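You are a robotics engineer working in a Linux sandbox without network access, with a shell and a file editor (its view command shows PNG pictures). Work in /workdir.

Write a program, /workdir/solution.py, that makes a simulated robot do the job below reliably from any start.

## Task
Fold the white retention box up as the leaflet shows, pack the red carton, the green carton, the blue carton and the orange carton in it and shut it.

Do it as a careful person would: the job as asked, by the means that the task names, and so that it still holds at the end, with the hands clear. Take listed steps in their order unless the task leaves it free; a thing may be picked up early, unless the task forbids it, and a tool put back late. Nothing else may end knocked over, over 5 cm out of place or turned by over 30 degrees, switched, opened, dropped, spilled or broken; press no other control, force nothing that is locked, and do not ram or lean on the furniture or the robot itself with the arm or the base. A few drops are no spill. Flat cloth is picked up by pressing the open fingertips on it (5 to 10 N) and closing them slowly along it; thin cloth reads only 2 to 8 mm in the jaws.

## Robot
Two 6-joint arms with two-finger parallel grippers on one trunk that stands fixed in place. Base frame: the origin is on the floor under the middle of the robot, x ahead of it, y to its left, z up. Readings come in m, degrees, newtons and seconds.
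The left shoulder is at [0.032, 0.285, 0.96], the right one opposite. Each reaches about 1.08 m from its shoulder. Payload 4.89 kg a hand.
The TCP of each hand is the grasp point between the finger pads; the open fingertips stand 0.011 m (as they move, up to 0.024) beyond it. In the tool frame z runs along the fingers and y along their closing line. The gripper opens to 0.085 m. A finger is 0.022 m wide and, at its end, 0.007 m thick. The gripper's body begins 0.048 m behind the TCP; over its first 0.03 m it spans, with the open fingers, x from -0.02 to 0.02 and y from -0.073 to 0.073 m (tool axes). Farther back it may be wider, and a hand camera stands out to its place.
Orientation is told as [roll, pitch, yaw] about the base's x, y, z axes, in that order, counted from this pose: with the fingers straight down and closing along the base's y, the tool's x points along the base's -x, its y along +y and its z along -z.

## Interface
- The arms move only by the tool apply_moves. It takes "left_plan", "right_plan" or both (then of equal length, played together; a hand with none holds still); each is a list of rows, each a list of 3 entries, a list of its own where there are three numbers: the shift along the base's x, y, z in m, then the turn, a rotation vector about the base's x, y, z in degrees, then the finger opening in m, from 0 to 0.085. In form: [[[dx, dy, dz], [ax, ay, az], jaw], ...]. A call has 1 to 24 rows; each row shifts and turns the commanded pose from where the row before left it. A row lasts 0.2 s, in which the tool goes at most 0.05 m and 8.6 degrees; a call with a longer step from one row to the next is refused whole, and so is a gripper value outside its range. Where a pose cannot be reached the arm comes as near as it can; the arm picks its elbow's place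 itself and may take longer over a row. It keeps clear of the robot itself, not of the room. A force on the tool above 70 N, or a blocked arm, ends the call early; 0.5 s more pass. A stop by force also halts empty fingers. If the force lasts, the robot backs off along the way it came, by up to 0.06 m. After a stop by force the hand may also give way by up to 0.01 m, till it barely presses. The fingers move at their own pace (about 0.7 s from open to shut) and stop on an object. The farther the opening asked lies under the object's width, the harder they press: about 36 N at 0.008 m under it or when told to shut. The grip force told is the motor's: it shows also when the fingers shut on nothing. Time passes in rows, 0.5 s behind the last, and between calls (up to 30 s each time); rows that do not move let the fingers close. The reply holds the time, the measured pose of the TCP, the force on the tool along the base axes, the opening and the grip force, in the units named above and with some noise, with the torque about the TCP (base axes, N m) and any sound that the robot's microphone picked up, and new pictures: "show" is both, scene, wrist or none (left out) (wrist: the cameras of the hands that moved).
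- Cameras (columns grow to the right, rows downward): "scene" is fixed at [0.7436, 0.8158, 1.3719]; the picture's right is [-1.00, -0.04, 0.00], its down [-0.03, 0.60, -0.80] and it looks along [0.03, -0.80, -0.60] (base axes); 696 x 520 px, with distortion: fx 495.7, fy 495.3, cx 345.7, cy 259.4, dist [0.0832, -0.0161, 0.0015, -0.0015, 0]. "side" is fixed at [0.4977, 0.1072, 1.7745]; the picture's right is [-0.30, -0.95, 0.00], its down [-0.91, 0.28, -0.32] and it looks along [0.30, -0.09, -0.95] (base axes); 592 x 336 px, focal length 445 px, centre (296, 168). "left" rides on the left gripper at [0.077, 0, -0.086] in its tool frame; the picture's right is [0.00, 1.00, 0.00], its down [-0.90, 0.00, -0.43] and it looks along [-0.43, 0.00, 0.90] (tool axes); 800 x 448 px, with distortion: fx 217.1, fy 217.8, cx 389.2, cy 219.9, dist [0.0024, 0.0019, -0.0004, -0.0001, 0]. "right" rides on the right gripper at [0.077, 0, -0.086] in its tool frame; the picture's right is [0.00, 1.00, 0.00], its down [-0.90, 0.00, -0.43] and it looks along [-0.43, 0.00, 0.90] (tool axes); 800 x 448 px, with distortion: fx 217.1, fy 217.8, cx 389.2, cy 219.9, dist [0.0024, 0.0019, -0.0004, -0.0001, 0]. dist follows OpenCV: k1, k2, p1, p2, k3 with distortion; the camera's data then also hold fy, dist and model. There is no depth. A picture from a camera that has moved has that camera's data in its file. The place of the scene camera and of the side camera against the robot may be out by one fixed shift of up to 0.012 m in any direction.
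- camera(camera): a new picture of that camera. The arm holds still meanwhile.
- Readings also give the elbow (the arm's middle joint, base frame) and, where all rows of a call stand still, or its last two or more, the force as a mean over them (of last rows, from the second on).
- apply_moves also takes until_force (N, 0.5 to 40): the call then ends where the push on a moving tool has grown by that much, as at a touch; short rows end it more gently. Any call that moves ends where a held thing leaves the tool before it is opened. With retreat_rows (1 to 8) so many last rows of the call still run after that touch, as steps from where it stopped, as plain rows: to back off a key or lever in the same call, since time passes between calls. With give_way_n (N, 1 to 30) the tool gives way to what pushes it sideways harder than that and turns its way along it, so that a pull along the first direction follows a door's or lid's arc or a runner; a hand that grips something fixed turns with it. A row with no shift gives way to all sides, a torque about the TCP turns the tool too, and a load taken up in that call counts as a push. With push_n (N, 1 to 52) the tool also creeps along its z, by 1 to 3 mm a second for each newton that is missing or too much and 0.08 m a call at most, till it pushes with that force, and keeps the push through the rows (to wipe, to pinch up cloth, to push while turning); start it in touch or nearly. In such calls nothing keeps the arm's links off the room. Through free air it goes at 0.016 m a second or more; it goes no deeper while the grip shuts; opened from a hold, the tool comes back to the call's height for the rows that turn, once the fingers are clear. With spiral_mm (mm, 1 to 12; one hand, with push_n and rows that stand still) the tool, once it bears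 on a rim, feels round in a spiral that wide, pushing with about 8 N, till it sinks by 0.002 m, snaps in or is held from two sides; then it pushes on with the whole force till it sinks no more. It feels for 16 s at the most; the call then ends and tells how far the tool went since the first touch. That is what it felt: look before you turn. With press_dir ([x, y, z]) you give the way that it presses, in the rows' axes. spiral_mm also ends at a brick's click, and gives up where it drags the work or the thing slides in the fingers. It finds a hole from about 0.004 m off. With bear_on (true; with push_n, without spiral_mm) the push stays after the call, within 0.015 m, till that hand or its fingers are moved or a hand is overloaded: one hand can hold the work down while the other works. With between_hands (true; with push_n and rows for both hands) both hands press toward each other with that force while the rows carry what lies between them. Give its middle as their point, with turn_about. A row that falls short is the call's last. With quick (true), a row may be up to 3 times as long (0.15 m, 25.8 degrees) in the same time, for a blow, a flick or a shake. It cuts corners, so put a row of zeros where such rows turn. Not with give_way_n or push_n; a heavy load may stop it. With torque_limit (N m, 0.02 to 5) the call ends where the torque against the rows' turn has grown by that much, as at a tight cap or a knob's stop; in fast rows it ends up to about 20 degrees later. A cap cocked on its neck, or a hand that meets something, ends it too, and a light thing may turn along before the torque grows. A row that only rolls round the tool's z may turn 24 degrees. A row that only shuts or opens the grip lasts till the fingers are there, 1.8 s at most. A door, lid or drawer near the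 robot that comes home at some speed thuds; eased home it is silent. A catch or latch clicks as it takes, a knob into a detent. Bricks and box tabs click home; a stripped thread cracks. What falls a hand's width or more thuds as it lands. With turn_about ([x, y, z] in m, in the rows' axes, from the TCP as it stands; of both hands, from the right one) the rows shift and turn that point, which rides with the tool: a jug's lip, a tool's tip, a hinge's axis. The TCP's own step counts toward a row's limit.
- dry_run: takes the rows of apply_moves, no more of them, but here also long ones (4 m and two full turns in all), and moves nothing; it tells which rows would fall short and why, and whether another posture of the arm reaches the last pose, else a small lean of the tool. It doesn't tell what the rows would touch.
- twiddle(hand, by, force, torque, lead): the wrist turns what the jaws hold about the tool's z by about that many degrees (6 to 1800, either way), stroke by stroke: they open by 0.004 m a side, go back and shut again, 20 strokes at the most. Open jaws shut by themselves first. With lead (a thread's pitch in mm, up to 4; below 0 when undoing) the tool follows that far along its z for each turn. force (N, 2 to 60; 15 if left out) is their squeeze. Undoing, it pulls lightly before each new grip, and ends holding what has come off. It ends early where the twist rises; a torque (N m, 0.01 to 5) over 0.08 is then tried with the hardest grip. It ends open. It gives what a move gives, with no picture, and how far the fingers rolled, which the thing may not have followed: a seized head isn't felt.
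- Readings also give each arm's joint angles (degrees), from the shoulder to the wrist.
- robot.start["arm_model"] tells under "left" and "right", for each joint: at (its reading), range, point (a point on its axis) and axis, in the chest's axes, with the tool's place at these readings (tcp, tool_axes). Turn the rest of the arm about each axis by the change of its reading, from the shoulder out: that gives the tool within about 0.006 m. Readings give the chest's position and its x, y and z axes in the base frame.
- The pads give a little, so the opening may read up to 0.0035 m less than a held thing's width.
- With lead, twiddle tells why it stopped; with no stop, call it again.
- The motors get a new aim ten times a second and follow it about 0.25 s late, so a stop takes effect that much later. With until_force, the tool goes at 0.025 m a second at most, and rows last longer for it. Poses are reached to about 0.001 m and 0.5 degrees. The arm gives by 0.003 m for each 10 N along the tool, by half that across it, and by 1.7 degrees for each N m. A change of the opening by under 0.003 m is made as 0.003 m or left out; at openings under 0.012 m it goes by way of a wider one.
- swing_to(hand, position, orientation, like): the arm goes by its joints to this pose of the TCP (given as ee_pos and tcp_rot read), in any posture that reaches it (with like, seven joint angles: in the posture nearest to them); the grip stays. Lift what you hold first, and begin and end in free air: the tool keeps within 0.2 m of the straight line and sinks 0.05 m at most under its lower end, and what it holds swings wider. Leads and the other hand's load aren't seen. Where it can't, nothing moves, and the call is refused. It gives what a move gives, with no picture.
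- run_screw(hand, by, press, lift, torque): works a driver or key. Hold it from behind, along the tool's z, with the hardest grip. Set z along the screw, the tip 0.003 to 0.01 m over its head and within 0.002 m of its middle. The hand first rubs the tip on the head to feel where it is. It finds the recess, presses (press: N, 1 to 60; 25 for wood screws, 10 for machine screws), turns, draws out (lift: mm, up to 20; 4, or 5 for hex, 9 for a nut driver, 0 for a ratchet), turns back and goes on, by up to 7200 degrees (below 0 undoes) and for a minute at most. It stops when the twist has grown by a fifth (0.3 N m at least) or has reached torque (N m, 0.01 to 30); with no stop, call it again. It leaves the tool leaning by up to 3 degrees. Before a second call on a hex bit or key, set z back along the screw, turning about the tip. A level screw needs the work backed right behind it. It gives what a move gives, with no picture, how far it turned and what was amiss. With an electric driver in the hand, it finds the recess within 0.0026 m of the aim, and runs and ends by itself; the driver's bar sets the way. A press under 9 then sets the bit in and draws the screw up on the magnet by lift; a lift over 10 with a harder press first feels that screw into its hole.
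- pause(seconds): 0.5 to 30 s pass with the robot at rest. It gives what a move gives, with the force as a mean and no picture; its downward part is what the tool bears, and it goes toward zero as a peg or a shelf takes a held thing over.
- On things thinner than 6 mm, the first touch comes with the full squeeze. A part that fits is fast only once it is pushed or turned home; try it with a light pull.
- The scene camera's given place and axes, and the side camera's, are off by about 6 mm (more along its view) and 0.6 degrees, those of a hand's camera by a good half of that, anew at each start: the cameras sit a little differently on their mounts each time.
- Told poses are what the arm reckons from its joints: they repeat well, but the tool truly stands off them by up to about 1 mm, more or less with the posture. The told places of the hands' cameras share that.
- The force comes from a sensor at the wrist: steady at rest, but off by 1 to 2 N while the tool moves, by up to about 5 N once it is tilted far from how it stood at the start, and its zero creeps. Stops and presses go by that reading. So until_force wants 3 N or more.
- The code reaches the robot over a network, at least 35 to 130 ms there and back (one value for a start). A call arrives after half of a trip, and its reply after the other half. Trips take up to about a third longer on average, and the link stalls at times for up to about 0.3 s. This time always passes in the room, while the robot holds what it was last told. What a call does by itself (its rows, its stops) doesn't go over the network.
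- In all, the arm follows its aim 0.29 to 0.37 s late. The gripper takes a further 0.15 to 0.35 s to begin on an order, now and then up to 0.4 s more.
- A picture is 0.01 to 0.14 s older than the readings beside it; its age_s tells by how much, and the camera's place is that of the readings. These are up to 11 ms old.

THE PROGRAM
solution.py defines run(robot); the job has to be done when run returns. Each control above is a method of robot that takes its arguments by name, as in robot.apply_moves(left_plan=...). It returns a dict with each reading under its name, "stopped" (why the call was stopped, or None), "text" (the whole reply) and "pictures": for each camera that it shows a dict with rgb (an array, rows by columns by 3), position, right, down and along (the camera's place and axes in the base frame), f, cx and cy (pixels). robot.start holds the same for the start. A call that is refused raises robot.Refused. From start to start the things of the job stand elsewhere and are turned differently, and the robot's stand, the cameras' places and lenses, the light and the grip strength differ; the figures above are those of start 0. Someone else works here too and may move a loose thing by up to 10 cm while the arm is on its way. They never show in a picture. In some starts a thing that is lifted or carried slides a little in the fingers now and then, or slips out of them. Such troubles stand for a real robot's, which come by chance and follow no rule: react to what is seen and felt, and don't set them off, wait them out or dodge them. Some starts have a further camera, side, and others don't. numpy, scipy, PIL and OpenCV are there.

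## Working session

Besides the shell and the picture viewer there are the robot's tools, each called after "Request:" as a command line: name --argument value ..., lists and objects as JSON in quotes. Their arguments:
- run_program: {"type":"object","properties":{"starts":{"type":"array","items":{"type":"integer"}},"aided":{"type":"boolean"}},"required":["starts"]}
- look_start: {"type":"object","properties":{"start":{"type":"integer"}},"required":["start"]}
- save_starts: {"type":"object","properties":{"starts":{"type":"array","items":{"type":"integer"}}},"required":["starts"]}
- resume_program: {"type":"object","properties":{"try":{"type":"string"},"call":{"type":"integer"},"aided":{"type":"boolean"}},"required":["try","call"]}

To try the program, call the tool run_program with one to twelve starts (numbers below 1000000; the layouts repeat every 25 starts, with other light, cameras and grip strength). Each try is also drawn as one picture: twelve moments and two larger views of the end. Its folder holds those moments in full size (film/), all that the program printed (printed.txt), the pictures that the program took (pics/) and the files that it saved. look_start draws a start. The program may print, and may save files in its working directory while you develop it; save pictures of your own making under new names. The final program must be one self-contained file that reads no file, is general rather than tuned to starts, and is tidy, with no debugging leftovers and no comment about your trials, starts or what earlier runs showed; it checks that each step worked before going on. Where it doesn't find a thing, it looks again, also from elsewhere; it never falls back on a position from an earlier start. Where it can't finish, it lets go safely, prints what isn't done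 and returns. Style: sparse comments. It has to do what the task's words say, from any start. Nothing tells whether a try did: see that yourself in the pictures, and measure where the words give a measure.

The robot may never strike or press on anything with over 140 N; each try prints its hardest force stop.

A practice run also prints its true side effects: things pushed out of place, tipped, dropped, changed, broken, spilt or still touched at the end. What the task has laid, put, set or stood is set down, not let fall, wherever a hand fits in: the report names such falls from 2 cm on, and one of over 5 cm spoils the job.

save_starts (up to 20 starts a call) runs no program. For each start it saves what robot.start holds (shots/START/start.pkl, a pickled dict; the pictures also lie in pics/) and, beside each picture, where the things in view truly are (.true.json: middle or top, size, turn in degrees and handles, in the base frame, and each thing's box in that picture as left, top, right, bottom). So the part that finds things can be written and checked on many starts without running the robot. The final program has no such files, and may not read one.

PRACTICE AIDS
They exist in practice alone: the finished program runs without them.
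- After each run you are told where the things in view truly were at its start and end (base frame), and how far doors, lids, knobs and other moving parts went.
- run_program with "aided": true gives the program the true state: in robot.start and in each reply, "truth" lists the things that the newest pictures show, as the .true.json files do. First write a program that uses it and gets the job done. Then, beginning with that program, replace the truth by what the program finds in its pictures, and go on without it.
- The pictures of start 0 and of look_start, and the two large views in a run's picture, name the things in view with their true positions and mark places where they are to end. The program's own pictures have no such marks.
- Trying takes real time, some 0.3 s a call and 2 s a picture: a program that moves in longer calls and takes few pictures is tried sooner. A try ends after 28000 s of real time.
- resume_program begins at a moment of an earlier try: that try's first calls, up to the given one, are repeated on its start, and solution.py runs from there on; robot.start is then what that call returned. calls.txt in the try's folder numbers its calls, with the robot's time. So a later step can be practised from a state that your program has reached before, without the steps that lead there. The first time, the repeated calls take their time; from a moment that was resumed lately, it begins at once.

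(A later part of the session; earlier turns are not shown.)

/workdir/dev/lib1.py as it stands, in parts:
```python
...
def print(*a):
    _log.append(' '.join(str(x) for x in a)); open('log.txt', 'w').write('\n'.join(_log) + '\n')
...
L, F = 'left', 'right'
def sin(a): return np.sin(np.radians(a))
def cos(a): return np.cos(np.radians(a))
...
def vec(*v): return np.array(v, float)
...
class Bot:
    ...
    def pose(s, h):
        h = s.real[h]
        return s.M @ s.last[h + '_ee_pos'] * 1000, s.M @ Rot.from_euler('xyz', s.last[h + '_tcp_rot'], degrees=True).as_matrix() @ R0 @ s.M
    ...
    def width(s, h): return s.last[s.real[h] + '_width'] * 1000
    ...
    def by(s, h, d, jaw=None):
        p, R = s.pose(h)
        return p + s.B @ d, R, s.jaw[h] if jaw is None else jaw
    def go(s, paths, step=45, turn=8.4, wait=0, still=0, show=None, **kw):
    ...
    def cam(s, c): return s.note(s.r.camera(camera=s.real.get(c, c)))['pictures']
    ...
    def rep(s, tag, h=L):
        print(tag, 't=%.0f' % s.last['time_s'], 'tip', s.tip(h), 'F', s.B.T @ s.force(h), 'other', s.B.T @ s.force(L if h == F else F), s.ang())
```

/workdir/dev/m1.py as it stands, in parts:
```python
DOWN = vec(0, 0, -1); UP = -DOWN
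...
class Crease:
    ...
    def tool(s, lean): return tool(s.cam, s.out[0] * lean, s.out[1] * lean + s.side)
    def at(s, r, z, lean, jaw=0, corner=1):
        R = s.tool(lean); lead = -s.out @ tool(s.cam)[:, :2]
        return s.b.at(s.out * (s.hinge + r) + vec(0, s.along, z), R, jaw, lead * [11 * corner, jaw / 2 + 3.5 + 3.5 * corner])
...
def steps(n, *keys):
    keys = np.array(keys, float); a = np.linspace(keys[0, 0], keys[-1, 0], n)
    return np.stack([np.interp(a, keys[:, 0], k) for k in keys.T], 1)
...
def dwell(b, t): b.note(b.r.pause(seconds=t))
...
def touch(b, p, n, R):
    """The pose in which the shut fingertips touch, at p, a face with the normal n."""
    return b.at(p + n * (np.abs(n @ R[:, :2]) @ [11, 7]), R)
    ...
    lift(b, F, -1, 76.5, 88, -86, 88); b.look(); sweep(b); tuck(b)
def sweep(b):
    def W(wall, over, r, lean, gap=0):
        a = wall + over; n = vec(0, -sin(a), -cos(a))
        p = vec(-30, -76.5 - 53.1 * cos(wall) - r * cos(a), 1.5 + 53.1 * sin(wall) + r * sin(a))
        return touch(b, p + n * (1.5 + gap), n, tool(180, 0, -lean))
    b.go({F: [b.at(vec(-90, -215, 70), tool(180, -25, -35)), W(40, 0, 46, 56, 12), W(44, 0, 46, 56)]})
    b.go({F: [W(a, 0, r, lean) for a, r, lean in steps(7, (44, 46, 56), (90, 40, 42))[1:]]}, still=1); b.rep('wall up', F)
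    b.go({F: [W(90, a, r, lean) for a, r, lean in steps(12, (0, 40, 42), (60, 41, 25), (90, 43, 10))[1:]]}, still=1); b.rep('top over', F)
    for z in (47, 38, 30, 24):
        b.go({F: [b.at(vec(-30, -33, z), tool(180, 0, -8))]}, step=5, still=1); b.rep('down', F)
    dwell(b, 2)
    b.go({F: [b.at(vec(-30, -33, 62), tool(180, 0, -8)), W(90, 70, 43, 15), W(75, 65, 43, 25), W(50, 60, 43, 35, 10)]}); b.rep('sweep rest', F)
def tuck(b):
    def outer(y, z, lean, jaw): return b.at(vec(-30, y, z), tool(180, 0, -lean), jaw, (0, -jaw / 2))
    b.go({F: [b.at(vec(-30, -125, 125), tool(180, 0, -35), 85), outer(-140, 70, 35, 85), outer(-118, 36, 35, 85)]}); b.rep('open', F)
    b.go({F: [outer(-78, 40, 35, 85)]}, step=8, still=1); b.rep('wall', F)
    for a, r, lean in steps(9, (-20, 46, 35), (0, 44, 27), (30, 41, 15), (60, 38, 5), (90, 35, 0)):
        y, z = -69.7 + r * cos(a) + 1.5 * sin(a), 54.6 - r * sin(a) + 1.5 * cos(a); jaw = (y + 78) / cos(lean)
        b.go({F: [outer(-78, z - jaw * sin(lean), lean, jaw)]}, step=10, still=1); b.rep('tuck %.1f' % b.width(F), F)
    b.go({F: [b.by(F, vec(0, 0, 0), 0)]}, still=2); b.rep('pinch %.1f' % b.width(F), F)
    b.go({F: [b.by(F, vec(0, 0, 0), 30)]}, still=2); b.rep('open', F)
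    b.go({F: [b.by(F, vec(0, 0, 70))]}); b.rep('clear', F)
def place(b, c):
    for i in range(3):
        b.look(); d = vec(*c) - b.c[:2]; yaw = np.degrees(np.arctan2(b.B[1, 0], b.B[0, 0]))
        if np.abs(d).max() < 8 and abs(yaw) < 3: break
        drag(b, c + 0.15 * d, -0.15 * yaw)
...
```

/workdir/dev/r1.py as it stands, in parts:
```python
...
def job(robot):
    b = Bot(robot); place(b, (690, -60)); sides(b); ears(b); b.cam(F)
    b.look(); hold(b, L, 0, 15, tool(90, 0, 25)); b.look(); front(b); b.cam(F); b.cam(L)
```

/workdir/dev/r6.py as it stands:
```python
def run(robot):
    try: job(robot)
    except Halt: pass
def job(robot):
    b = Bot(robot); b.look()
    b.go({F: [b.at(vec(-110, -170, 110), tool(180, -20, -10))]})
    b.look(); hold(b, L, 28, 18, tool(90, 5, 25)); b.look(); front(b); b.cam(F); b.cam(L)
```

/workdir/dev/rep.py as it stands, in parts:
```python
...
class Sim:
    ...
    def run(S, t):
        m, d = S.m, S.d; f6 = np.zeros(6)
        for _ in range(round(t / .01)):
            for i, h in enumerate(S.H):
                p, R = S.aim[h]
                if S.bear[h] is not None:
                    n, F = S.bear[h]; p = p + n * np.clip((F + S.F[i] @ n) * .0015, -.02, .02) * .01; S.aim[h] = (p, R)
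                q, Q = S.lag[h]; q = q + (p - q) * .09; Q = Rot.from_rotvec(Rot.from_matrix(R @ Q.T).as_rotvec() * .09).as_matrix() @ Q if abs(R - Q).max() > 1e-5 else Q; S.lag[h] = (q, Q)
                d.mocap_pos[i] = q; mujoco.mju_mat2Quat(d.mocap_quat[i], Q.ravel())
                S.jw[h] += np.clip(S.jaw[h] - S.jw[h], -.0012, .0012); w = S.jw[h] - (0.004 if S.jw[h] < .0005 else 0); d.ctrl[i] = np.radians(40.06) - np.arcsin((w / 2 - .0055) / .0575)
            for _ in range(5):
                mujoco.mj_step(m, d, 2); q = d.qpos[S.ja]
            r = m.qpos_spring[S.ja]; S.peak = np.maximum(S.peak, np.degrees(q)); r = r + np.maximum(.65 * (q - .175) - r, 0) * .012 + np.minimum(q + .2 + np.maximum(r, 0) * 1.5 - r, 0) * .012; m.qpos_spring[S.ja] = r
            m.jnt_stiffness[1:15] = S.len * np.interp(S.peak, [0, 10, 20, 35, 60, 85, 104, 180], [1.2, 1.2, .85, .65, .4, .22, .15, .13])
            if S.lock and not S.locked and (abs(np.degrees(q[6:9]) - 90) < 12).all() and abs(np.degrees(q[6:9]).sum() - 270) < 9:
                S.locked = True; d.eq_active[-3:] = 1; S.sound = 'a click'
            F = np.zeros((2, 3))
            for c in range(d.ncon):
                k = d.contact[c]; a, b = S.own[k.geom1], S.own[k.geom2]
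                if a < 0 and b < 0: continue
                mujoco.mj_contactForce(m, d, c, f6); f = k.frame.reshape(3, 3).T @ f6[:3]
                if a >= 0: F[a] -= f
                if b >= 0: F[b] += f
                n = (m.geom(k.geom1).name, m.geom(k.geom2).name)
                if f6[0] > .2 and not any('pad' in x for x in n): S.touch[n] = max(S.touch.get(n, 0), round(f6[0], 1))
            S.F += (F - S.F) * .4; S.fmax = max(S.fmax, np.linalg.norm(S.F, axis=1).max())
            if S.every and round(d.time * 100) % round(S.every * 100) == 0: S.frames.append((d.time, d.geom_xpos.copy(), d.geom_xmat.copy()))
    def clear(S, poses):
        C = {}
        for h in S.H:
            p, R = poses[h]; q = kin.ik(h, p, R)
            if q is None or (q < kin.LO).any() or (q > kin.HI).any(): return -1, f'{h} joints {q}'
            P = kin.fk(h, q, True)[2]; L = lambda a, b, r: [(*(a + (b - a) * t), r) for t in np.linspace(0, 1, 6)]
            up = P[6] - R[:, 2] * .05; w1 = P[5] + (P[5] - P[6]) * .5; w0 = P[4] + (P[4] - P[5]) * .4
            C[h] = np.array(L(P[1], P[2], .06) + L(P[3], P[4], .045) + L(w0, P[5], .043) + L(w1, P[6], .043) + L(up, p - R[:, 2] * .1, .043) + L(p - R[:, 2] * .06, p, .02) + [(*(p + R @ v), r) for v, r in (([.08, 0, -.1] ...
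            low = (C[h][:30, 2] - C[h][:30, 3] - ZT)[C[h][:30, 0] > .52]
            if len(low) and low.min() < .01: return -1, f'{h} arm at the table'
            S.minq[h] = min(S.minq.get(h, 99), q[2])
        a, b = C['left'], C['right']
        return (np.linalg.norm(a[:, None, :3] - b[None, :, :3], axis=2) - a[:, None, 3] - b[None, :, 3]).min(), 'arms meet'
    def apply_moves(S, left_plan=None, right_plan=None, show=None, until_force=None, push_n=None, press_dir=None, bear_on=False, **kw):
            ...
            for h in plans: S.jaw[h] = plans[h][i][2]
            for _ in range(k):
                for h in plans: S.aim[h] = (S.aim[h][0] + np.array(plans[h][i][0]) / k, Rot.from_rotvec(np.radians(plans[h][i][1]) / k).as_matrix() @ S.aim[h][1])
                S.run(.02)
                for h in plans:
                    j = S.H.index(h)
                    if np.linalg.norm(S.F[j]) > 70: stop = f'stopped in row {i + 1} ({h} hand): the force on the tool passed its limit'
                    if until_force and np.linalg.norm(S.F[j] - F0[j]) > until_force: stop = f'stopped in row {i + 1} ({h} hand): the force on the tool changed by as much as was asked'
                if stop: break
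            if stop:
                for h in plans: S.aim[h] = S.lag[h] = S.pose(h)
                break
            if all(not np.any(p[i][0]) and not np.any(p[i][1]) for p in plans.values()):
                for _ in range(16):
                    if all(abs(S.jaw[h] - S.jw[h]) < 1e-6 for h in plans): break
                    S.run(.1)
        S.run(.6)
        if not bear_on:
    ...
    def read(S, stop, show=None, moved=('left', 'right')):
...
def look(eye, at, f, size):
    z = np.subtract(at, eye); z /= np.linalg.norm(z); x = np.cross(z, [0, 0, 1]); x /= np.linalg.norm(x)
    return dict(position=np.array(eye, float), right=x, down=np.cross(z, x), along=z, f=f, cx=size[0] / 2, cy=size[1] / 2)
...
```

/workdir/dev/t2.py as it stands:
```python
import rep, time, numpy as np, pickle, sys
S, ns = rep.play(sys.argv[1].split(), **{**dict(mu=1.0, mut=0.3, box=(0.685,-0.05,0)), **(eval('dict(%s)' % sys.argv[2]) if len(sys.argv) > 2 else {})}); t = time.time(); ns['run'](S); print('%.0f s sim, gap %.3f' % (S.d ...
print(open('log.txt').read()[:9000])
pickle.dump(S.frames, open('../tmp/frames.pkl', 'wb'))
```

View /workdir/tmp/a.png

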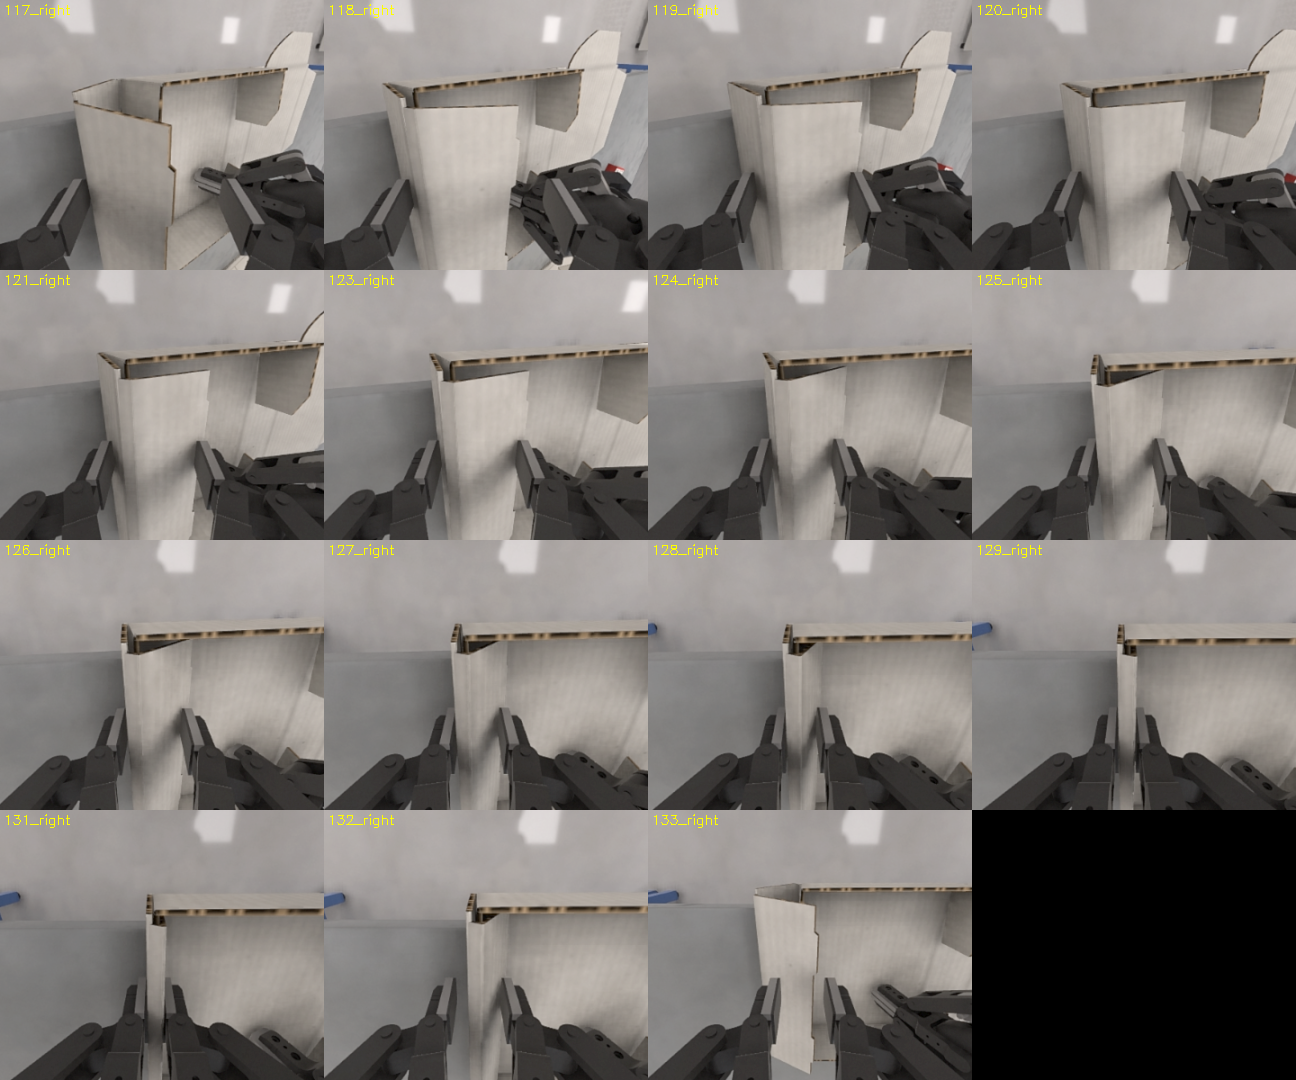

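```bash
cd /workdir/dev; python - <<'E'
s = open('m1.py').read()
a = s.index("def sweep(b"); e = s.index("def place(b")
s = s[:a] + '''def sweep(b):
    def W(wall, over, r, lean, gap=0, lx=0):
        a = wall + over; n = vec(0, -sin(a), -cos(a))
        p = vec(-35, -76.5 - 53.1 * cos(wall) - r * cos(a), 1.5 + 53.1 * sin(wall) + r * sin(a))
        return touch(b, p + n * (1.5 + gap), n, tool(180, -lx, -lean))
    b.go({F: [b.at(vec(-90, -215, 70), tool(180, -25, -35)), W(40, 0, 46, 56, 12), W(44, 0, 46, 56)]})
    b.go({F: [W(a, 0, r, lean) for a, r, lean in steps(7, (44, 46, 56), (90, 38, 42))[1:]]}, still=1); b.rep('wall up', F)
    b.go({F: [W(90, a, r, lean, 0, lx) for a, r, lean, lx in steps(12, (0, 38, 42, 0), (60, 38, 25, 10), (92, 40, 12, 22))[1:]]}, still=1); b.rep('top over', F)
def tuck(b):
    R = tool(90, 6, 30)
    def W(a, r, gap=0):
        n = vec(0, sin(a), cos(a))
        return touch(b, vec(38, -69.7 + r * cos(a), 54.6 - r * sin(a)) + n * (1.5 + gap), n, R)
    b.go({L: [b.by(L, vec(0, 0, 25)), b.at(vec(38, 10, 80), R), W(0, 30, 18), W(8, 30)]}, still=1); b.rep('L on', L)
    R2 = tool(180, -22, 0)
    b.go({F: [b.by(F, vec(0, 0, 14)), touch(b, vec(-35, -72.5, 70), UP, R2), touch(b, vec(-35, -72.5, 62), UP, R2)]}); b.rep('F over', F)
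    b.go({F: [b.by(F, vec(0, 0, 0))]}, still=3, push_n=30, bear_on=True, press_dir=DOWN, show='wrist'); b.rep('F press', F)
    for k in ((8, 30), (45, 36)), ((45, 36), (70, 40)), ((70, 40), (80, 42)), ((80, 42), (90, 43)):
        b.go({L: [W(a, r) for a, r in steps(5, *k)[1:]]}, still=1, show='wrist'); b.rep('tuck', L)
    for g in (-1.5, -3): b.go({L: [W(90, 43, g)]}, still=2, show='wrist'); b.rep('push', L)
    b.go({L: [W(90, 43, 15)]}, still=2, show='wrist'); b.rep('L off', L)
    b.go({F: [b.by(F, vec(0, 0, 50))]}, still=2, show='wrist'); b.rep('F off', F)
''' + s[e:]
open('m1.py', 'w').write(s)
E
python t2.py "lib1.py m1.py r6.py" "box=(0.635,-0.02,0),mu=0.6,init={'side':(152,87),'ear':(145,85)}" | cut -c1-260 | sed 's/box \[.*//; s/.BE=85//g'
```

```text
45 s sim, gap 0.024 {('inner wall', 'right foll1'): 10.9} {'left': 80, 'right': 99}
lifted t=14 tip [-78.2 -88.5  70.4] F [-3.8 -2.5  0.6] other [ 0.3  0.1 34.7] RS=87  RFE=89 LS=87  LFE=89 FW=86 WT=3 IW=2 
lift rest t=18 tip [-127.6 -156.2   31.7] F [0. 0. 0.] other [ 0.5  0.3 35. ] RS=87  RFE=85 LS=87  LFE=85 FW=48 
wall up t=23 tip [-35.  -83.6  92.7] F [-0.3 -1.9  0.3] other [ 0.4  0.2 35.1] RS=87  RFE=89 LS=87  LFE=89 FW=86 WT=3 IW=3 
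top over t=26 tip [-35.1 -37.2  61.8] F [-0.7 -4.3  8. ] other [ 0.6  0.3 35. ] RS=87  RFE=95 LS=87  LFE=95 FW=91 WT=70 IW=21 
L on t=28 tip [ 38.1 -39.   57.4] F [0.1 0.8 4.5] other [0. 0. 0.] RS=89  RFE=90 LS=89  LFE=90 FW=90 WT=79 IW=19 
F over t=30 tip [-35.  -72.5  66.1] F [0. 0. 0.] other [0.  0.4 4.1] RS=89  RFE=90 LS=89  LFE=90 FW=90 WT=79 IW=18 
F press t=32 tip [-35.1 -72.4  59.5] F [-3.3 -0.2 32. ] other [0. 0. 0.] RS=89  RFE=90 LS=89  LFE=90 FW=90 WT=90 IW=8 
tuck t=34 tip [ 37.8 -40.8  35.2] F [-1.1  2.7 12.9] other [-2.1  1.1 29.4] RS=90  RFE=90 LS=90  LFE=90 FW=90 WT=97 IW=30 
tuck t=36 tip [ 38.1 -46.9  21.8] F [0.2 4.5 9.1] other [-6.9 -0.7 29.3] RS=90  RFE=90 LS=90  LFE=90 FW=90 WT=96 IW=51 
tuck t=37 tip [ 38.2 -51.7  16.2] F [1.  4.2 6.6] other [-8.8 -2.  29.9] RS=90  RFE=90 LS=90  LFE=90 FW=90 WT=96 IW=57 
tuck t=39 tip [ 38.3 -57.8  12.5] F [1.5 4.2 5.1] other [-8.4 -1.2 29.2] RS=90  RFE=90 LS=90  LFE=90 FW=90 WT=96 IW=62 
push t=40 tip [ 38.5 -59.4  12.4] F [2.4 3.7 4.2] other [-7.4 -3.9 29.6] RS=90  RFE=90 LS=90  LFE=90 FW=90 WT=96 IW=61 
push t=42 tip [ 38.5 -60.9  12.3] F [2.5 3.2 4.2] other [-9.3 -4.5 29.7] RS=90  RFE=90 LS=90  LFE=90 FW=90 WT=96 IW=60 
L off t=43 tip [ 38.1 -43.3  12. ] F [1.  1.8 0.8] other [ 1.2 -5.3 28.9] RS=90  RFE=90 LS=90  LFE=90 FW=90 WT=91 IW=46 
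F off t=45 tip [-36.5 -73.5 109.3] F [0. 0. 0.] other [0. 0. 0.] RS=87  RFE=86 LS=87  LFE=86 FW=52 WT=56 IW=34 
```

```bash
cd /workdir/dev; cat > r5.py <<'E'
import re
def run(robot):
    b = Bot(robot); b.c = vec(640, -20, 840)
    def probe(tag, pl, RL, pf, RF, d):
        rows = {}
        for h, p, R in ((L, pl, RL), (F, pf, RF)):
            p0, Q = b.pose(h); p, R, _ = b.at(vec(*p), R); w = np.degrees(Rot.from_matrix(R @ Q.T).as_rotvec()); k = vec(*d) * (h == F)
            rows[h + '_plan'] = [[((p + k - p0) / 1000).tolist(), w.tolist(), 0.0], [(-k / 1000).tolist(), [0, 0, 0], 0.0]]
        t = robot.dry_run(**rows)['text']
        print(tag, re.findall(r'row (\d): ([^;]*); short by ([\d.]+)', t) or t[:40].strip())
    D = (0, -250, 0)
    probe('vert, thin', (0, 0, 0), tool(90), (0, 0, 0), tool(-90), D)
    probe('vert, wide', (0, 0, 0), tool(180), (0, 0, 0), tool(180), D)
    for a, c in ((20, 0), (30, 0), (40, 0), (30, 15), (30, 30), (45, 45)):
        probe('lean %d %d thin' % (a, c), (0, 0, 0), tool(90, 0, a), (0, 0, 0), tool(-90, 0, -c), D)
        probe('lean %d %d F wide' % (a, c), (0, 0, 0), tool(90, 0, a), (0, 0, 0), tool(180, 0, -c), D)
    for dx in (0, -20, -40, -70):
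      for z in (0, 40):
        probe('dx %d z %d thin' % (dx, z), (0, 0, 0), tool(90, 8, 35), (dx, 0, z), tool(-90, -25, 0), D)
        probe('dx %d z %d wide' % (dx, z), (0, 0, 0), tool(90, 8, 35), (dx, 0, z), tool(180, -25, 0), D)
E
cat lib1.py r5.py > ../solution.py
```

```text
(no output)
```

Request:
run_program --starts '[19]' --aided true

```text
start 19: the program ran to its end; ended at 3 s after 30 calls; force stops 0; side effects: none; picture: runs/023_start19/film.png
truly, at the start (base frame, m): white retention box middle [0.749, -0.095, 0.741], turned -2.0 degrees; red carton middle [0.802, 0.389, 0.75], turned -116.0 degrees; white retention box inside top [0.749, -0.093, 0.743], turned -2.0 degrees; green carton middle [0.833, 0.281, 0.75], turned 128.0 degrees; blue carton middle [0.67, -0.389, 0.75], turned -167.0 degrees; orange carton middle [0.922, -0.333, 0.75], turned 96.0 degrees; white retention box left front ear middle [0.628, -0.194, 0.741], turned to -0.0 degrees (shut 90.0, open 0.0); white retention box left lid wing middle [0.648, 0.113, 0.741], turned to 0.0 degrees (shut 90.0, open 0.0); white retention box left back ear middle [0.634, 0.011, 0.741], turned to 0.0 degrees (shut 90.0, open 0.0); white retention box inner wall middle [0.744, -0.257, 0.741], turned to -0.0 degrees (shut 90.0, open 0.0); white retention box wall top middle [0.745, -0.228, 0.741], turned to -0.0 degrees (shut 90.0, open 0.0); white retention box front wall middle [0.746, -0.198, 0.741], turned to -0.0 degrees (shut 90.0, open 0.0); white retention box left side middle [0.631, -0.091, 0.741], turned to -0.0 degrees (shut 90.0, open 0.0); white retention box lid middle [0.755, 0.106, 0.741], turned to 0.0 degrees (shut 90.0, open 0.0); white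 retention box lid flap middle [0.758, 0.2, 0.741], turned to 0.0 degrees (shut 90.0, open 0.0); white retention box back wall middle [0.752, 0.008, 0.741], turned to -0.0 degrees (shut 90.0, open 0.0)
truly, at the end (base frame, m): white retention box middle [0.749, -0.095, 0.741], turned -2.0 degrees; red carton middle [0.802, 0.389, 0.75], turned -116.0 degrees; white retention box inside top [0.749, -0.093, 0.743], turned -2.0 degrees; green carton middle [0.833, 0.281, 0.75], turned 128.0 degrees; blue carton middle [0.67, -0.389, 0.75], turned -167.0 degrees; orange carton middle [0.922, -0.333, 0.75], turned 96.0 degrees; white retention box left front ear middle [0.628, -0.194, 0.741], turned to -0.0 degrees (shut 90.0, open 0.0); white retention box left lid wing middle [0.648, 0.113, 0.741], turned to 0.0 degrees (shut 90.0, open 0.0); white retention box left back ear middle [0.634, 0.011, 0.741], turned to 0.0 degrees (shut 90.0, open 0.0); white retention box inner wall middle [0.744, -0.257, 0.741], turned to -0.0 degrees (shut 90.0, open 0.0); white retention box wall top middle [0.745, -0.228, 0.741], turned to -0.0 degrees (shut 90.0, open 0.0); white retention box front wall middle [0.746, -0.198, 0.741], turned to -0.0 degrees (shut 90.0, open 0.0); white retention box left side middle [0.631, -0.091, 0.741], turned to -0.0 degrees (shut 90.0, open 0.0); white retention box lid middle [0.755, 0.106, 0.741], turned to 0.0 degrees (shut 90.0, open 0.0); white retention box lid flap middle [0.758, 0.2, 0.741], turned to 0.0 degrees (shut 90.0, open 0.0); white retention box back wall middle [0.752, 0.008, 0.741], turned to -0.0 degrees (shut 90.0, open 0.0)
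truly, parts that move: white retention box left front ear turns from 90 (shut) to 0 (open) degrees: -0 at the start, -0 to -0 on the way, -0 at the end; white retention box left lid wing turns from 90 (shut) to 0 (open) degrees: 0 at the start, 0 to 0 on the way, 0 at the end; white retention box left back ear turns from 90 (shut) to 0 (open) degrees: 0 at the start, 0 to 0 on the way, 0 at the end; white retention box inner wall turns from 90 (shut) to 0 (open) degrees: -0 at the start, -0 to -0 on the way, -0 at the end; white retention box wall top turns from 90 (shut) to 0 (open) degrees: -0 at the start, -0 to -0 on the way, -0 at the end; white retention box front wall turns from 90 (shut) to 0 (open) degrees: -0 at the start, -0 to -0 on the way, -0 at the end; white retention box left side turns from 90 (shut) to 0 (open) degrees: -0 at the start, -0 to -0 on the way, -0 at the end; white retention box lid turns from 90 (shut) to 0 (open) degrees: 0 at the start, 0 to 0 on the way, 0 at the end
```

```bash
/workdir/last 200 | sed 's/the arm would meet//g'
```

```text
/workdir/runs/023_start19
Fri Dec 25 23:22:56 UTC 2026
vert, thin [('2', ' the other arm', '0.08')]
vert, wide [('2', ' the other arm', '0.08')]
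lean 20 0 thin [('2', ' the other arm', '0.003')]
lean 20 0 F wide [('2', ' the other arm', '0.003')]
lean 30 0 thin every row is in reach
lean 30 0 F wide every row is in reach
lean 40 0 thin every row is in reach
lean 40 0 F wide every row is in reach
lean 30 15 thin every row is in reach
lean 30 15 F wide every row is in reach
lean 30 30 thin every row is in reach
lean 30 30 F wide every row is in reach
lean 45 45 thin every row is in reach
lean 45 45 F wide every row is in reach
dx 0 z 0 thin every row is in reach
dx 0 z 0 wide every row is in reach
dx 0 z 40 thin every row is in reach
dx 0 z 40 wide every row is in reach
dx -20 z 0 thin every row is in reach
dx -20 z 0 wide every row is in reach
dx -20 z 40 thin every row is in reach
dx -20 z 40 wide every row is in reach
dx -40 z 0 thin every row is in reach
dx -40 z 0 wide every row is in reach
dx -40 z 40 thin every row is in reach
dx -40 z 40 wide every row is in reach
dx -70 z 0 thin every row is in reach
dx -70 z 0 wide every row is in reach
dx -70 z 40 thin every row is in reach
dx -70 z 40 wide every row is in reach
```

```bash
cd /workdir/dev; python - <<'E'
s = open('rep.py').read()
s = s.replace(" + L(up, p - R[:, 2] * .1, .043) + L(p - R[:, 2] * .06, p, .02) + [(*(p + R @ v), r) for v, r in (([.08, 0, -.1], .027), ([0, .045, -.06], .024), ([0, -.045, -.06], .024))])", " + L(up, p - R[:, 2] * .15, .04))")
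s = s.replace("""            if stop:
                for h in plans: S.aim[h]""", """            if np.linalg.norm(S.pose('left')[0] - S.pose('right')[0]) < .25:
                g = min((mujoco.mj_geomDistance(S.m, S.d, a, b, .05, None), S.m.geom(a).name, S.m.geom(b).name, round(S.d.time)) for a in np.flatnonzero(S.own == 0) for b in np.flatnonzero(S.own == 1))
                S.hgap = min(getattr(S, 'hgap', (1,)), g)
            if stop:
                for h in plans: S.aim[h]""")
s = s.replace("S.touch[n] = max(S.touch.get(n, 0), round(f6[0], 1))", "S.touch[n] = max(S.touch.get(n, (0,)), (round(float(f6[0]), 1), round(d.time, 1)))")
open('rep.py', 'w').write(s)
s = open('t2.py').read().replace("{k: float(v) for k, v in S.touch.items()}", "S.touch, getattr(S, 'hgap', None)")
open('t2.py', 'w').write(s)
s = open('m1.py').read()
s = s.replace("vec(-35, -76.5 - 53.1", "vec(-45, -76.5 - 53.1").replace("vec(38, -69.7", "vec(22, -69.7").replace("vec(38, 10, 80)", "vec(22, 10, 80)").replace("tool(90, 6, 30)", "tool(90, 6, 33)")
s = s.replace("""    R2 = tool(180, -22, 0)
    b.go({F: [b.by(F, vec(0, 0, 14)), touch(b, vec(-35, -72.5, 70), UP, R2), touch(b, vec(-35, -72.5, 62), UP, R2)]}); b.rep('F over', F)
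""", """    R2 = tool(-90, -15, 0)
    b.go({F: [b.by(F, vec(0, 0, 14)), touch(b, vec(-45, -90, 72), UP, tool(180, -22, -10)), touch(b, vec(-10, -90, 72), UP, R2)]})
    b.go({L: [W(a, r) for a, r in steps(4, (8, 30), (30, 33))[1:]], F: [touch(b, vec(5, -74, 72), UP, R2), touch(b, vec(5, -74, 62), UP, R2)]}); b.rep('F over', F)
""").replace("((8, 30), (45, 36)), ((45, 36), (70, 40)), ((70", "((30, 33), (70, 40)), ((70")
open('m1.py', 'w').write(s)
E
python t2.py "lib1.py m1.py r6.py" "box=(0.635,-0.02,0),mu=0.6,mut=0.5,init={'side':(152,87),'ear':(145,85)}" | cut -c1-260 | sed 's/.BE=85//g; s/.FE=90//g'
```

```text
47 s sim, gap 0.067 {('inner wall', 'right foll1'): (12.0, 12.2), ('left cam', 'right back ear'): (4.6, 40.2)} (0.0, 'left cpl-1', 'right link-1', 38) {'left': 84, 'right': 99}
lifted t=14 tip [-78.2 -88.5  70.4] F [-3.2 -2.6  1.4] other [ 0.2  0.1 35.5] RS=87  RFE=89 LS=87  LFE=89 FW=86 WT=3 IW=2 box [635.  -20.  741.6] 0.0 0
lift rest t=18 tip [-127.6 -156.2   31.6] F [0. 0. 0.] other [ 0.2  0.1 34.2] RS=87  RFE=85 LS=87  LFE=85 FW=48 box [635.1 -20.  741.6] 0.0 0
wall up t=23 tip [-45.  -83.6  92.7] F [ 0.  -1.8  1. ] other [ 0.4  0.1 34.9] RS=87  RFE=89 LS=87  LFE=89 FW=86 WT=3 IW=3 box [635.1 -20.  741.6] 0.0 0
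top over t=26 tip [-45.1 -37.2  61.8] F [-0.6 -4.3  8. ] other [ 0.4  0.2 35.1] RS=87  RFE=96 LS=87  LFE=96 FW=91 WT=70 IW=21 box [635.  -19.9 741.6] -0.0 0
L on t=28 tip [ 22.1 -38.9  58. ] F [0.1 0.7 4.5] other [0. 0. 0.] RS=89   LS=89   FW=90 WT=79 IW=19 box [635.  -19.8 741.6] -0.0 0
F over t=33 tip [  5.  -74.   63.8] F [0. 0. 0.] other [ 0.1 -0.3  6. ] RS=90   LS=90   FW=90 WT=95 IW=22 box [635.  -19.8 741.7] -0.0 0
F press t=36 tip [  4.5 -74.1  56.5] F [-2.6  1.9 29.6] other [-0.5  2.7  3.9] RS=90   LS=90   FW=90 WT=96 IW=20 box [634.9 -19.9 741.6] -0.1 0
tuck t=37 tip [ 22.1 -47.   21.9] F [-0.1  6.6  9.9] other [-3.1  1.1 30.1] RS=90   LS=90   FW=90 WT=96 IW=58 box [634.9 -20.  741.6] -0.1 0
tuck t=39 tip [ 22.  -51.7  15.9] F [-0.1  5.8  5.4] other [-3.7  0.1 30.3] RS=90   LS=90   FW=90 WT=96 IW=70 box [634.9 -20.1 741.6] -0.2 0
  note ['sound: a click']
tuck t=41 tip [ 22.  -58.7  11.7] F [-0.8  0.1  1. ] other [-5.5 -2.6 34.2] RS=89 RBE=86  LS=89   FW=90 WT=90 IW=90 box [634.9 -20.  741.6] -0.2 0
push t=42 tip [ 22.  -59.4  11.6] F [0.3 4.1 1.5] other [-4.5 -1.3 31.7] RS=89   LS=89   FW=90 WT=90 IW=90 box [634.9 -20.  741.6] -0.3 0
push t=44 tip [ 22.  -59.7  11.7] F [-0.3 10.7  1. ] other [-3.9 -2.6 26.7] RS=89   LS=89   FW=90 WT=90 IW=90 box [635.  -20.2 741.6] -0.5 0
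L off t=45 tip [ 22.1 -43.8  11.6] F [0. 0. 0.] other [-5.  -1.4 29.7] RS=89   LS=89   FW=90 WT=90 IW=90 box [635.  -20.2 741.6] -0.5 0
F off t=46 tip [  4.  -74.6 106.5] F [0. 0. 0.] other [0. 0. 0.] RS=89   LS=89   FW=90 WT=90 IW=90 box [635.  -20.2 741.6] -0.5 0
```

```bash
cd /workdir/dev; python - <<'E'
s = open('rep.py').read()
s = s.replace("g = min((mujoco.mj_geomDistance(S.m, S.d, a, b, .05, None), ", "g = min((round(mujoco.mj_geomDistance(S.m, S.d, a, b, .05, None) or 1, 4), ")
open('rep.py', 'w').write(s)
s = open('m1.py').read()
s = s.replace("vec(-45, -76.5 - 53.1", "vec(-55, -76.5 - 53.1").replace("vec(22, -69.7", "vec(6, -69.7").replace("vec(22, 10, 80)", "vec(10, 10, 80)").replace("tool(90, 6, 33)", "tool(90, 0, 25)").replace("vec(-45, -90, 72)", "vec(-55, -90, 72)").replace("vec(5, -74,", "vec(-4, -74,")
open('m1.py', 'w').write(s)
E
python t2.py "lib1.py m1.py r6.py" "box=(0.635,-0.02,0),mu=0.6,mut=0.5,init={'side':(152,87),'ear':(145,85)}" | cut -c1-260 | sed 's/.BE=85//g; s/.FE=90//g' | head -1
cat > r7.py <<'E'
def run(robot):
    try: job(robot)
    except Halt: pass
def job(robot):
    b = Bot(robot); b.cam(F); b.look(); sweep(b); tuck(b); b.cam(L)
E
cat lib1.py m1.py r7.py > ../solution.py
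```

```text
46 s sim, gap 0.034 {('inner wall', 'right foll1'): (12.0, 12.2)} (0.0041, 'left link-1', 'right pad-1', 42) {'left': 87, 'right': 99}
```

Request:
resume_program --try "021_start19" --call 74 --aided true

```text
start 19: the program ran to its end; ended at 236 s after 16 calls; force stops 0; side effects: ret box is still touched; ret box inner is still touched; picture: runs/024_start19/film.png
truly, at the start (base frame, m): white retention box middle [0.749, -0.095, 0.741], turned -2.0 degrees; red carton middle [0.802, 0.389, 0.75], turned -116.0 degrees; white retention box inside top [0.749, -0.093, 0.743], turned -2.0 degrees; green carton middle [0.833, 0.281, 0.75], turned 128.0 degrees; blue carton middle [0.67, -0.389, 0.75], turned -167.0 degrees; orange carton middle [0.922, -0.333, 0.75], turned 96.0 degrees; white retention box left front ear middle [0.628, -0.194, 0.741], turned to -0.0 degrees (shut 90.0, open 0.0); white retention box left lid wing middle [0.648, 0.113, 0.741], turned to 0.0 degrees (shut 90.0, open 0.0); white retention box left back ear middle [0.634, 0.011, 0.741], turned to 0.0 degrees (shut 90.0, open 0.0); white retention box inner wall middle [0.744, -0.257, 0.741], turned to -0.0 degrees (shut 90.0, open 0.0); white retention box wall top middle [0.745, -0.228, 0.741], turned to -0.0 degrees (shut 90.0, open 0.0); white retention box front wall middle [0.746, -0.198, 0.741], turned to -0.0 degrees (shut 90.0, open 0.0); white retention box left side middle [0.631, -0.091, 0.741], turned to -0.0 degrees (shut 90.0, open 0.0); white retention box lid middle [0.755, 0.106, 0.741], turned to 0.0 degrees (shut 90.0, open 0.0); white retention box lid flap middle [0.758, 0.2, 0.741], turned to 0.0 degrees (shut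 90.0, open 0.0); white retention box back wall middle [0.752, 0.008, 0.741], turned to -0.0 degrees (shut 90.0, open 0.0)
truly, at the end (base frame, m): white retention box middle [0.644, -0.031, 0.741], turned -4.0 degrees; red carton middle [0.802, 0.389, 0.75], turned -116.0 degrees; white retention box inside top [0.645, -0.03, 0.743], turned -4.0 degrees; green carton middle [0.833, 0.281, 0.75], turned 128.0 degrees; blue carton middle [0.67, -0.389, 0.75], turned -167.0 degrees; orange carton middle [0.922, -0.333, 0.75], turned 96.0 degrees; white retention box inner wall middle [0.64, -0.093, 0.769], turned to 64.2 degrees (shut 90.0, open 0.0); white retention box front wall middle [0.639, -0.108, 0.768], turned to 88.9 degrees (shut 90.0, open 0.0); white retention box wall top middle [0.639, -0.105, 0.794], turned to 96.0 degrees (shut 90.0, open 0.0); white retention box left front ear middle [0.577, -0.1, 0.768], turned to 89.6 degrees (shut 90.0, open 0.0); white retention box right side middle [0.736, -0.038, 0.768], turned to 90.1 degrees (shut 90.0, open 0.0); white retention box left side middle [0.553, -0.025, 0.768], turned to 90.1 degrees (shut 90.0, open 0.0); white retention box right back ear middle [0.712, 0.041, 0.768], turned to 83.4 degrees (shut 90.0, open 0.0); white retention box left back ear middle [0.588, 0.049, 0.768], turned to 84.2 degrees (shut 90.0, open 0.0); white retention box back wall middle [0.652, 0.072, 0.741], turned to 0.0 degrees (shut 90.0, open 0.0); white retention box lid middle [0.658, 0.17, 0.742], turned to -0.0 degrees (shut 90.0, open 0.0)
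truly, parts that move: white retention box left front ear turns from 90 (shut) to 0 (open) degrees: -0 at the start, -35.6 to 145.9 on the way, 89.6 at the end; white retention box left lid wing turns from 90 (shut) to 0 (open) degrees: 0 at the start, 0 to 0.1 on the way, 0.1 at the end; white retention box left back ear turns from 90 (shut) to 0 (open) degrees: 0 at the start, -35.5 to 144.9 on the way, 84.2 at the end; white retention box inner wall turns from 90 (shut) to 0 (open) degrees: -0 at the start, -0 to 64.8 on the way, 64.2 at the end; white retention box wall top turns from 90 (shut) to 0 (open) degrees: -0 at the start, -0 to 96.8 on the way, 96 at the end; white retention box front wall turns from 90 (shut) to 0 (open) degrees: -0 at the start, -0 to 91.2 on the way, 88.9 at the end; white retention box left side turns from 90 (shut) to 0 (open) degrees: -0 at the start, -0 to 90.1 on the way, 90.1 at the end; white retention box lid turns from 90 (shut) to 0 (open) degrees: 0 at the start, -0.2 to 0 on the way, -0 at the end
```

```bash
/workdir/last 300 | sed 's/RLW=1//; s/.BE=8.//g'
```

```text
/workdir/runs/024_start19
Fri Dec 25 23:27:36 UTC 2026
wall up t=212 tip [-54.8 -83.3  92.8] F [ 1.3 -0.7 -0.6] other [-6.4 -0.9 34.1]  RS=84  RFE=89 LFE=89 FW=86 LS=84 WT=4 IW=3 box [637. -20. 741.] 0.0 0
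top over t=215 tip [-54.6 -37.1  63.1] F [ 0.8 -4.4  6. ] other [-6.  -0.1 33.7]  RS=84  RFE=99 LFE=100 FW=91 LS=84 WT=61 IW=26 box [637. -20. 741.] 0.0 0
L on t=217 tip [  5.1 -39.2  41.6] F [ 0.1 -0.4  6.2] other [ 1.3 -1.4  0.4]  RS=86  RFE=95 LFE=95 FW=91 LS=86 WT=65 IW=50 box [637. -23. 741.] 0.0 0
F over t=223 tip [ -3.9 -74.6  63.3] F [ 0.6 -1.   0.2] other [-1.   0.   5.5]  RS=87  RFE=92 LFE=92 FW=89 LS=87 WT=72 IW=47 box [638. -23. 741.] 0.0 0
F press t=225 tip [ -3.8 -73.5  55.2] F [-6.2 -0.6 24.9] other [ 0.1 -0.7  0.7]  RS=89  RFE=92 LFE=92 FW=90 LS=89 WT=89 IW=29 box [638. -23. 741.] 0.0 0
tuck t=227 tip [  6.4 -46.3  21.9] F [0.  1.8 4.9] other [-7.3 -2.2 30.3]  RS=90  RFE=90 LFE=91 FW=90 LS=90 WT=97 IW=52 box [638. -23. 742.] 0.0 0
tuck t=228 tip [  5.9 -51.   17.1] F [-1.2  5.9  7.7] other [-6.8 -2.8 30. ]  RS=90  RFE=90 LFE=90 FW=90 LS=90 WT=97 IW=62 box [638. -24. 742.] 0.0 0
tuck t=230 tip [  7.  -53.1  17. ] F [-5.2 21.9 19.9] other [-4.1 -7.3 29.7]  RS=90  RFE=90 LFE=90 FW=89 LS=90 WT=97 IW=63 box [639. -25. 742.] 0.0 0
push t=232 tip [  8.2 -56.6  16.8] F [-4.8 31.8 30.9] other [ -1.6 -13.3  29.3]  RS=90  RFE=90 LFE=90 FW=89 LS=90 WT=97 IW=63 box [642. -28. 741.] -2.0 0
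push t=233 tip [  8.7 -59.8  16.4] F [ 0.7 37.6 37.6] other [ -1.  -15.   29.2]  RS=90  RFE=90 LFE=90 FW=89 LS=90 WT=96 IW=64 box [645. -31. 741.] -4.0 0
L off t=234 tip [  5.9 -55.1   6.1] F [ 7.9  1.4 25.6] other [ -1.8 -12.5  29.9]  RS=90  RFE=90 LFE=90 FW=89 LS=90 WT=95 IW=65 box [645. -31. 741.] -4.0 0
F off t=236 tip [ -4.2 -74.6  90.9] F [ 0.5 -0.6  0.3] other [ 6.3  2.3 27. ]  RS=90  RFE=90 LFE=90 FW=89 LS=90 WT=96 IW=64 box [644. -31. 741.] -4.0 0
```

```bash
cd /workdir/dev; python - <<'E'
s = open('m1.py').read()
a = s.index("def sweep(b"); e = s.index("def place(b")
s = s[:a] + '''def inner(x, wall, top, fold, r):
    """A point on the outer face of the inner wall, r from its crease, and that face's normal."""
    a = np.cumsum([wall, top, fold]); n = vec(0, -sin(a[2]), -cos(a[2]))
    return vec(x, -76.5 - cos(a) @ [53.1, 6.8, r], 1.5 + sin(a) @ [53.1, 6.8, r]) + 1.5 * n, n
def sweep(b, x=-30):
    def W(wall, top, fold, r, lean, gap=0):
        p, n = inner(x, wall, top, fold, r)
        return touch(b, p + n * gap, n, tool(180, 0, -lean))
    def along(n, *keys): return [W(*k) for k in np.concatenate([np.linspace(p, q, n + 1)[1:] for p, q in zip(keys, keys[1:])])]
    b.go({F: [b.at(vec(-90, -215, 70), tool(180, -25, -35)), W(40, 0, 0, 39, 56, 12), W(44, 0, 0, 39, 56)]})
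    b.go({F: along(6, (44, 0, 0, 39, 56), (90, 0, 0, 32, 42))}, still=1); b.rep('wall up', F)
    b.go({F: along(8, (90, 0, 0, 32, 42), (90, 50, 8, 11, 26))}, still=1); b.rep('half', F)
    b.go({F: along(6, (90, 50, 8, 11, 26), (90, 97, 12, 13, 5))}, still=1, show='wrist'); b.rep('top over', F); dwell(b, 1.5)
    b.go({F: along(4, (90, 97, 12, 13, 5), (90, 97, 14, 26, 5), (90, 97, 42, 38, 5))}, still=1, show='wrist'); b.rep('down', F); dwell(b, 1.5)
    b.go({F: along(7, (90, 97, 42, 38, 5), (53, 56, 20, 34, 30)) + [W(53, 56, 20, 34, 30, 15)]}, show='wrist'); b.rep('sweep rest', F)
def tuck(b, x=-30):
    def outer(y, z, lean, jaw): return b.at(vec(x, y, z), tool(180, 0, -lean), jaw, (0, -jaw / 2))
    b.go({F: [b.at(vec(x, -115, 125), tool(180, 0, -35), 85)]}, still=3)
    b.go({F: [outer(-140, 70, 35, 85), outer(-118, 36, 35, 85)]}, show='wrist'); b.rep('open', F)
    b.go({F: [outer(-78, 40, 35, 85)]}, step=8, still=1, show='wrist'); b.rep('wall', F)
    for a, r, lean in steps(9, (-20, 46, 35), (0, 44, 27), (30, 41, 15), (60, 38, 5), (90, 38, 0)):
        y, z = -69.7 + r * cos(a) + 1.5 * sin(a), 54.6 - r * sin(a) + 1.5 * cos(a); jaw = (y + 78) / cos(lean)
        b.go({F: [outer(-78, max(z - jaw * sin(lean), 20), lean, jaw)]}, step=10, still=1, show='wrist'); b.rep('tuck %.1f' % b.width(F), F)
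    b.go({F: [b.by(F, vec(0, 0, 0), 0)]}, still=2, show='wrist'); b.rep('pinch %.1f' % b.width(F), F)
    b.go({F: [b.by(F, vec(0, 0, 0), 30)]}, still=2); b.rep('open', F)
    b.go({F: [b.by(F, vec(0, 0, 70))]}, show='wrist'); b.rep('clear', F)
''' + s[e:]
open('m1.py', 'w').write(s)
E
python t2.py "lib1.py m1.py r6.py" "box=(0.635,-0.02,0),mu=0.6,mut=0.5,init={'side':(152,87),'ear':(145,85)}" | cut -c1-260 | sed 's/.BE=85//g; s/.FE=90//g; s/other \[[^]]*\]//; s/box \[.*//' | head -9; cat lib1.py m1.py r7.py > ../solution.py
```

```text
56 s sim, gap 0.090 {('inner wall', 'right foll1'): (12.0, 12.2)} (0.0392, 'left body', 'right cpl1', 31) {'left': 87, 'right': 97}
lifted t=14 tip [-78.2 -88.5  70.4] F [-3.2 -2.6  1.4]  RS=87  RFE=89 LS=87  LFE=89 FW=86 WT=3 IW=2 
lift rest t=18 tip [-127.6 -156.2   31.6] F [0. 0. 0.]  RS=87  RFE=85 LS=87  LFE=85 FW=48 
wall up t=23 tip [-30.  -83.5  93.5] F [ 0.1 -1.9  0.8]  RS=87  RFE=89 LS=87  LFE=89 FW=86 WT=3 IW=3 
half t=26 tip [-30.  -63.3  69.9] F [-0.1 -2.8 16.8]  RS=86  RFE=96 LS=86  LFE=96 FW=91 WT=36 IW=13 
top over t=28 tip [-30.1 -56.5  56.9] F [-2.8 -1.4 18.2]  RS=88  RFE=95 LS=88  LFE=95 FW=90 WT=80 IW=9 
down t=32 tip [-30.  -38.9  31.8] F [ 0.   2.3 10.8]  RS=90   LS=90   FW=90 WT=96 IW=36 
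sweep rest t=36 tip [-30.  -99.6  88.7] F [0. 0. 0.]  RS=87  RFE=86 LS=87  LFE=86 FW=52 WT=56 IW=17 
open t=39 tip [-30.  -83.2  60.4] F [0. 0. 0.]  RS=87  RFE=86 LS=87  LFE=86 FW=52 WT=56 IW=17 
```

Request:
resume_program --try "021_start19" --call 74 --aided true

```text
start 19: the program ran to its end; ended at 250 s after 25 calls; force stops 0; side effects: ret box is still touched; picture: runs/025_start19/film.png
truly, at the start (base frame, m): white retention box middle [0.749, -0.095, 0.741], turned -2.0 degrees; red carton middle [0.802, 0.389, 0.75], turned -116.0 degrees; white retention box inside top [0.749, -0.093, 0.743], turned -2.0 degrees; green carton middle [0.833, 0.281, 0.75], turned 128.0 degrees; blue carton middle [0.67, -0.389, 0.75], turned -167.0 degrees; orange carton middle [0.922, -0.333, 0.75], turned 96.0 degrees; white retention box left front ear middle [0.628, -0.194, 0.741], turned to -0.0 degrees (shut 90.0, open 0.0); white retention box left lid wing middle [0.648, 0.113, 0.741], turned to 0.0 degrees (shut 90.0, open 0.0); white retention box left back ear middle [0.634, 0.011, 0.741], turned to 0.0 degrees (shut 90.0, open 0.0); white retention box inner wall middle [0.744, -0.257, 0.741], turned to -0.0 degrees (shut 90.0, open 0.0); white retention box wall top middle [0.745, -0.228, 0.741], turned to -0.0 degrees (shut 90.0, open 0.0); white retention box front wall middle [0.746, -0.198, 0.741], turned to -0.0 degrees (shut 90.0, open 0.0); white retention box left side middle [0.631, -0.091, 0.741], turned to -0.0 degrees (shut 90.0, open 0.0); white retention box lid middle [0.755, 0.106, 0.741], turned to 0.0 degrees (shut 90.0, open 0.0); white retention box lid flap middle [0.758, 0.2, 0.741], turned to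 0.0 degrees (shut 90.0, open 0.0); white retention box back wall middle [0.752, 0.008, 0.741], turned to -0.0 degrees (shut 90.0, open 0.0)
truly, at the end (base frame, m): white retention box middle [0.638, -0.021, 0.741], turned 0.0 degrees; red carton middle [0.802, 0.389, 0.75], turned -116.0 degrees; white retention box inside top [0.638, -0.019, 0.743], turned 0.0 degrees; green carton middle [0.833, 0.281, 0.75], turned 128.0 degrees; blue carton middle [0.67, -0.389, 0.75], turned -167.0 degrees; orange carton middle [0.922, -0.333, 0.75], turned 96.0 degrees; white retention box right back ear middle [0.699, 0.056, 0.768], turned to 83.5 degrees (shut 90.0, open 0.0); white retention box inner wall middle [0.638, -0.107, 0.805], turned to 35.2 degrees (shut 90.0, open 0.0); white retention box right side middle [0.729, -0.02, 0.768], turned to 89.9 degrees (shut 90.0, open 0.0); white retention box wall top middle [0.638, -0.129, 0.787], turned to 56.2 degrees (shut 90.0, open 0.0); white retention box back wall middle [0.637, 0.083, 0.742], turned to 0.2 degrees (shut 90.0, open 0.0); white retention box left front ear middle [0.576, -0.096, 0.768], turned to 87.3 degrees (shut 90.0, open 0.0); white retention box front wall middle [0.638, -0.114, 0.763], turned to 52.0 degrees (shut 90.0, open 0.0); white retention box left back ear middle [0.575, 0.055, 0.768], turned to 84.2 degrees (shut 90.0, open 0.0); white retention box right front ear middle [0.7, -0.095, 0.768], turned to 87.3 degrees (shut 90.0, open 0.0); white retention box left side middle [0.546, -0.021, 0.768], turned to 89.9 degrees (shut 90.0, open 0.0)
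truly, parts that move: white retention box left front ear turns from 90 (shut) to 0 (open) degrees: -0 at the start, -0 to 99.1 on the way, 87.3 at the end; white retention box left lid wing turns from 90 (shut) to 0 (open) degrees: 0 at the start, 0 to 0 on the way, 0 at the end; white retention box left back ear turns from 90 (shut) to 0 (open) degrees: 0 at the start, 0 to 84.2 on the way, 84.2 at the end; white retention box inner wall turns from 90 (shut) to 0 (open) degrees: -0 at the start, -0 to 64.6 on the way, 35.2 at the end; white retention box wall top turns from 90 (shut) to 0 (open) degrees: -0 at the start, -0 to 97.1 on the way, 56.2 at the end; white retention box front wall turns from 90 (shut) to 0 (open) degrees: -0 at the start, -0 to 91.1 on the way, 52 at the end; white retention box left side turns from 90 (shut) to 0 (open) degrees: -0 at the start, -0 to 90 on the way, 89.9 at the end; white retention box lid turns from 90 (shut) to 0 (open) degrees: 0 at the start, 0 to 0 on the way, 0 at the end
```

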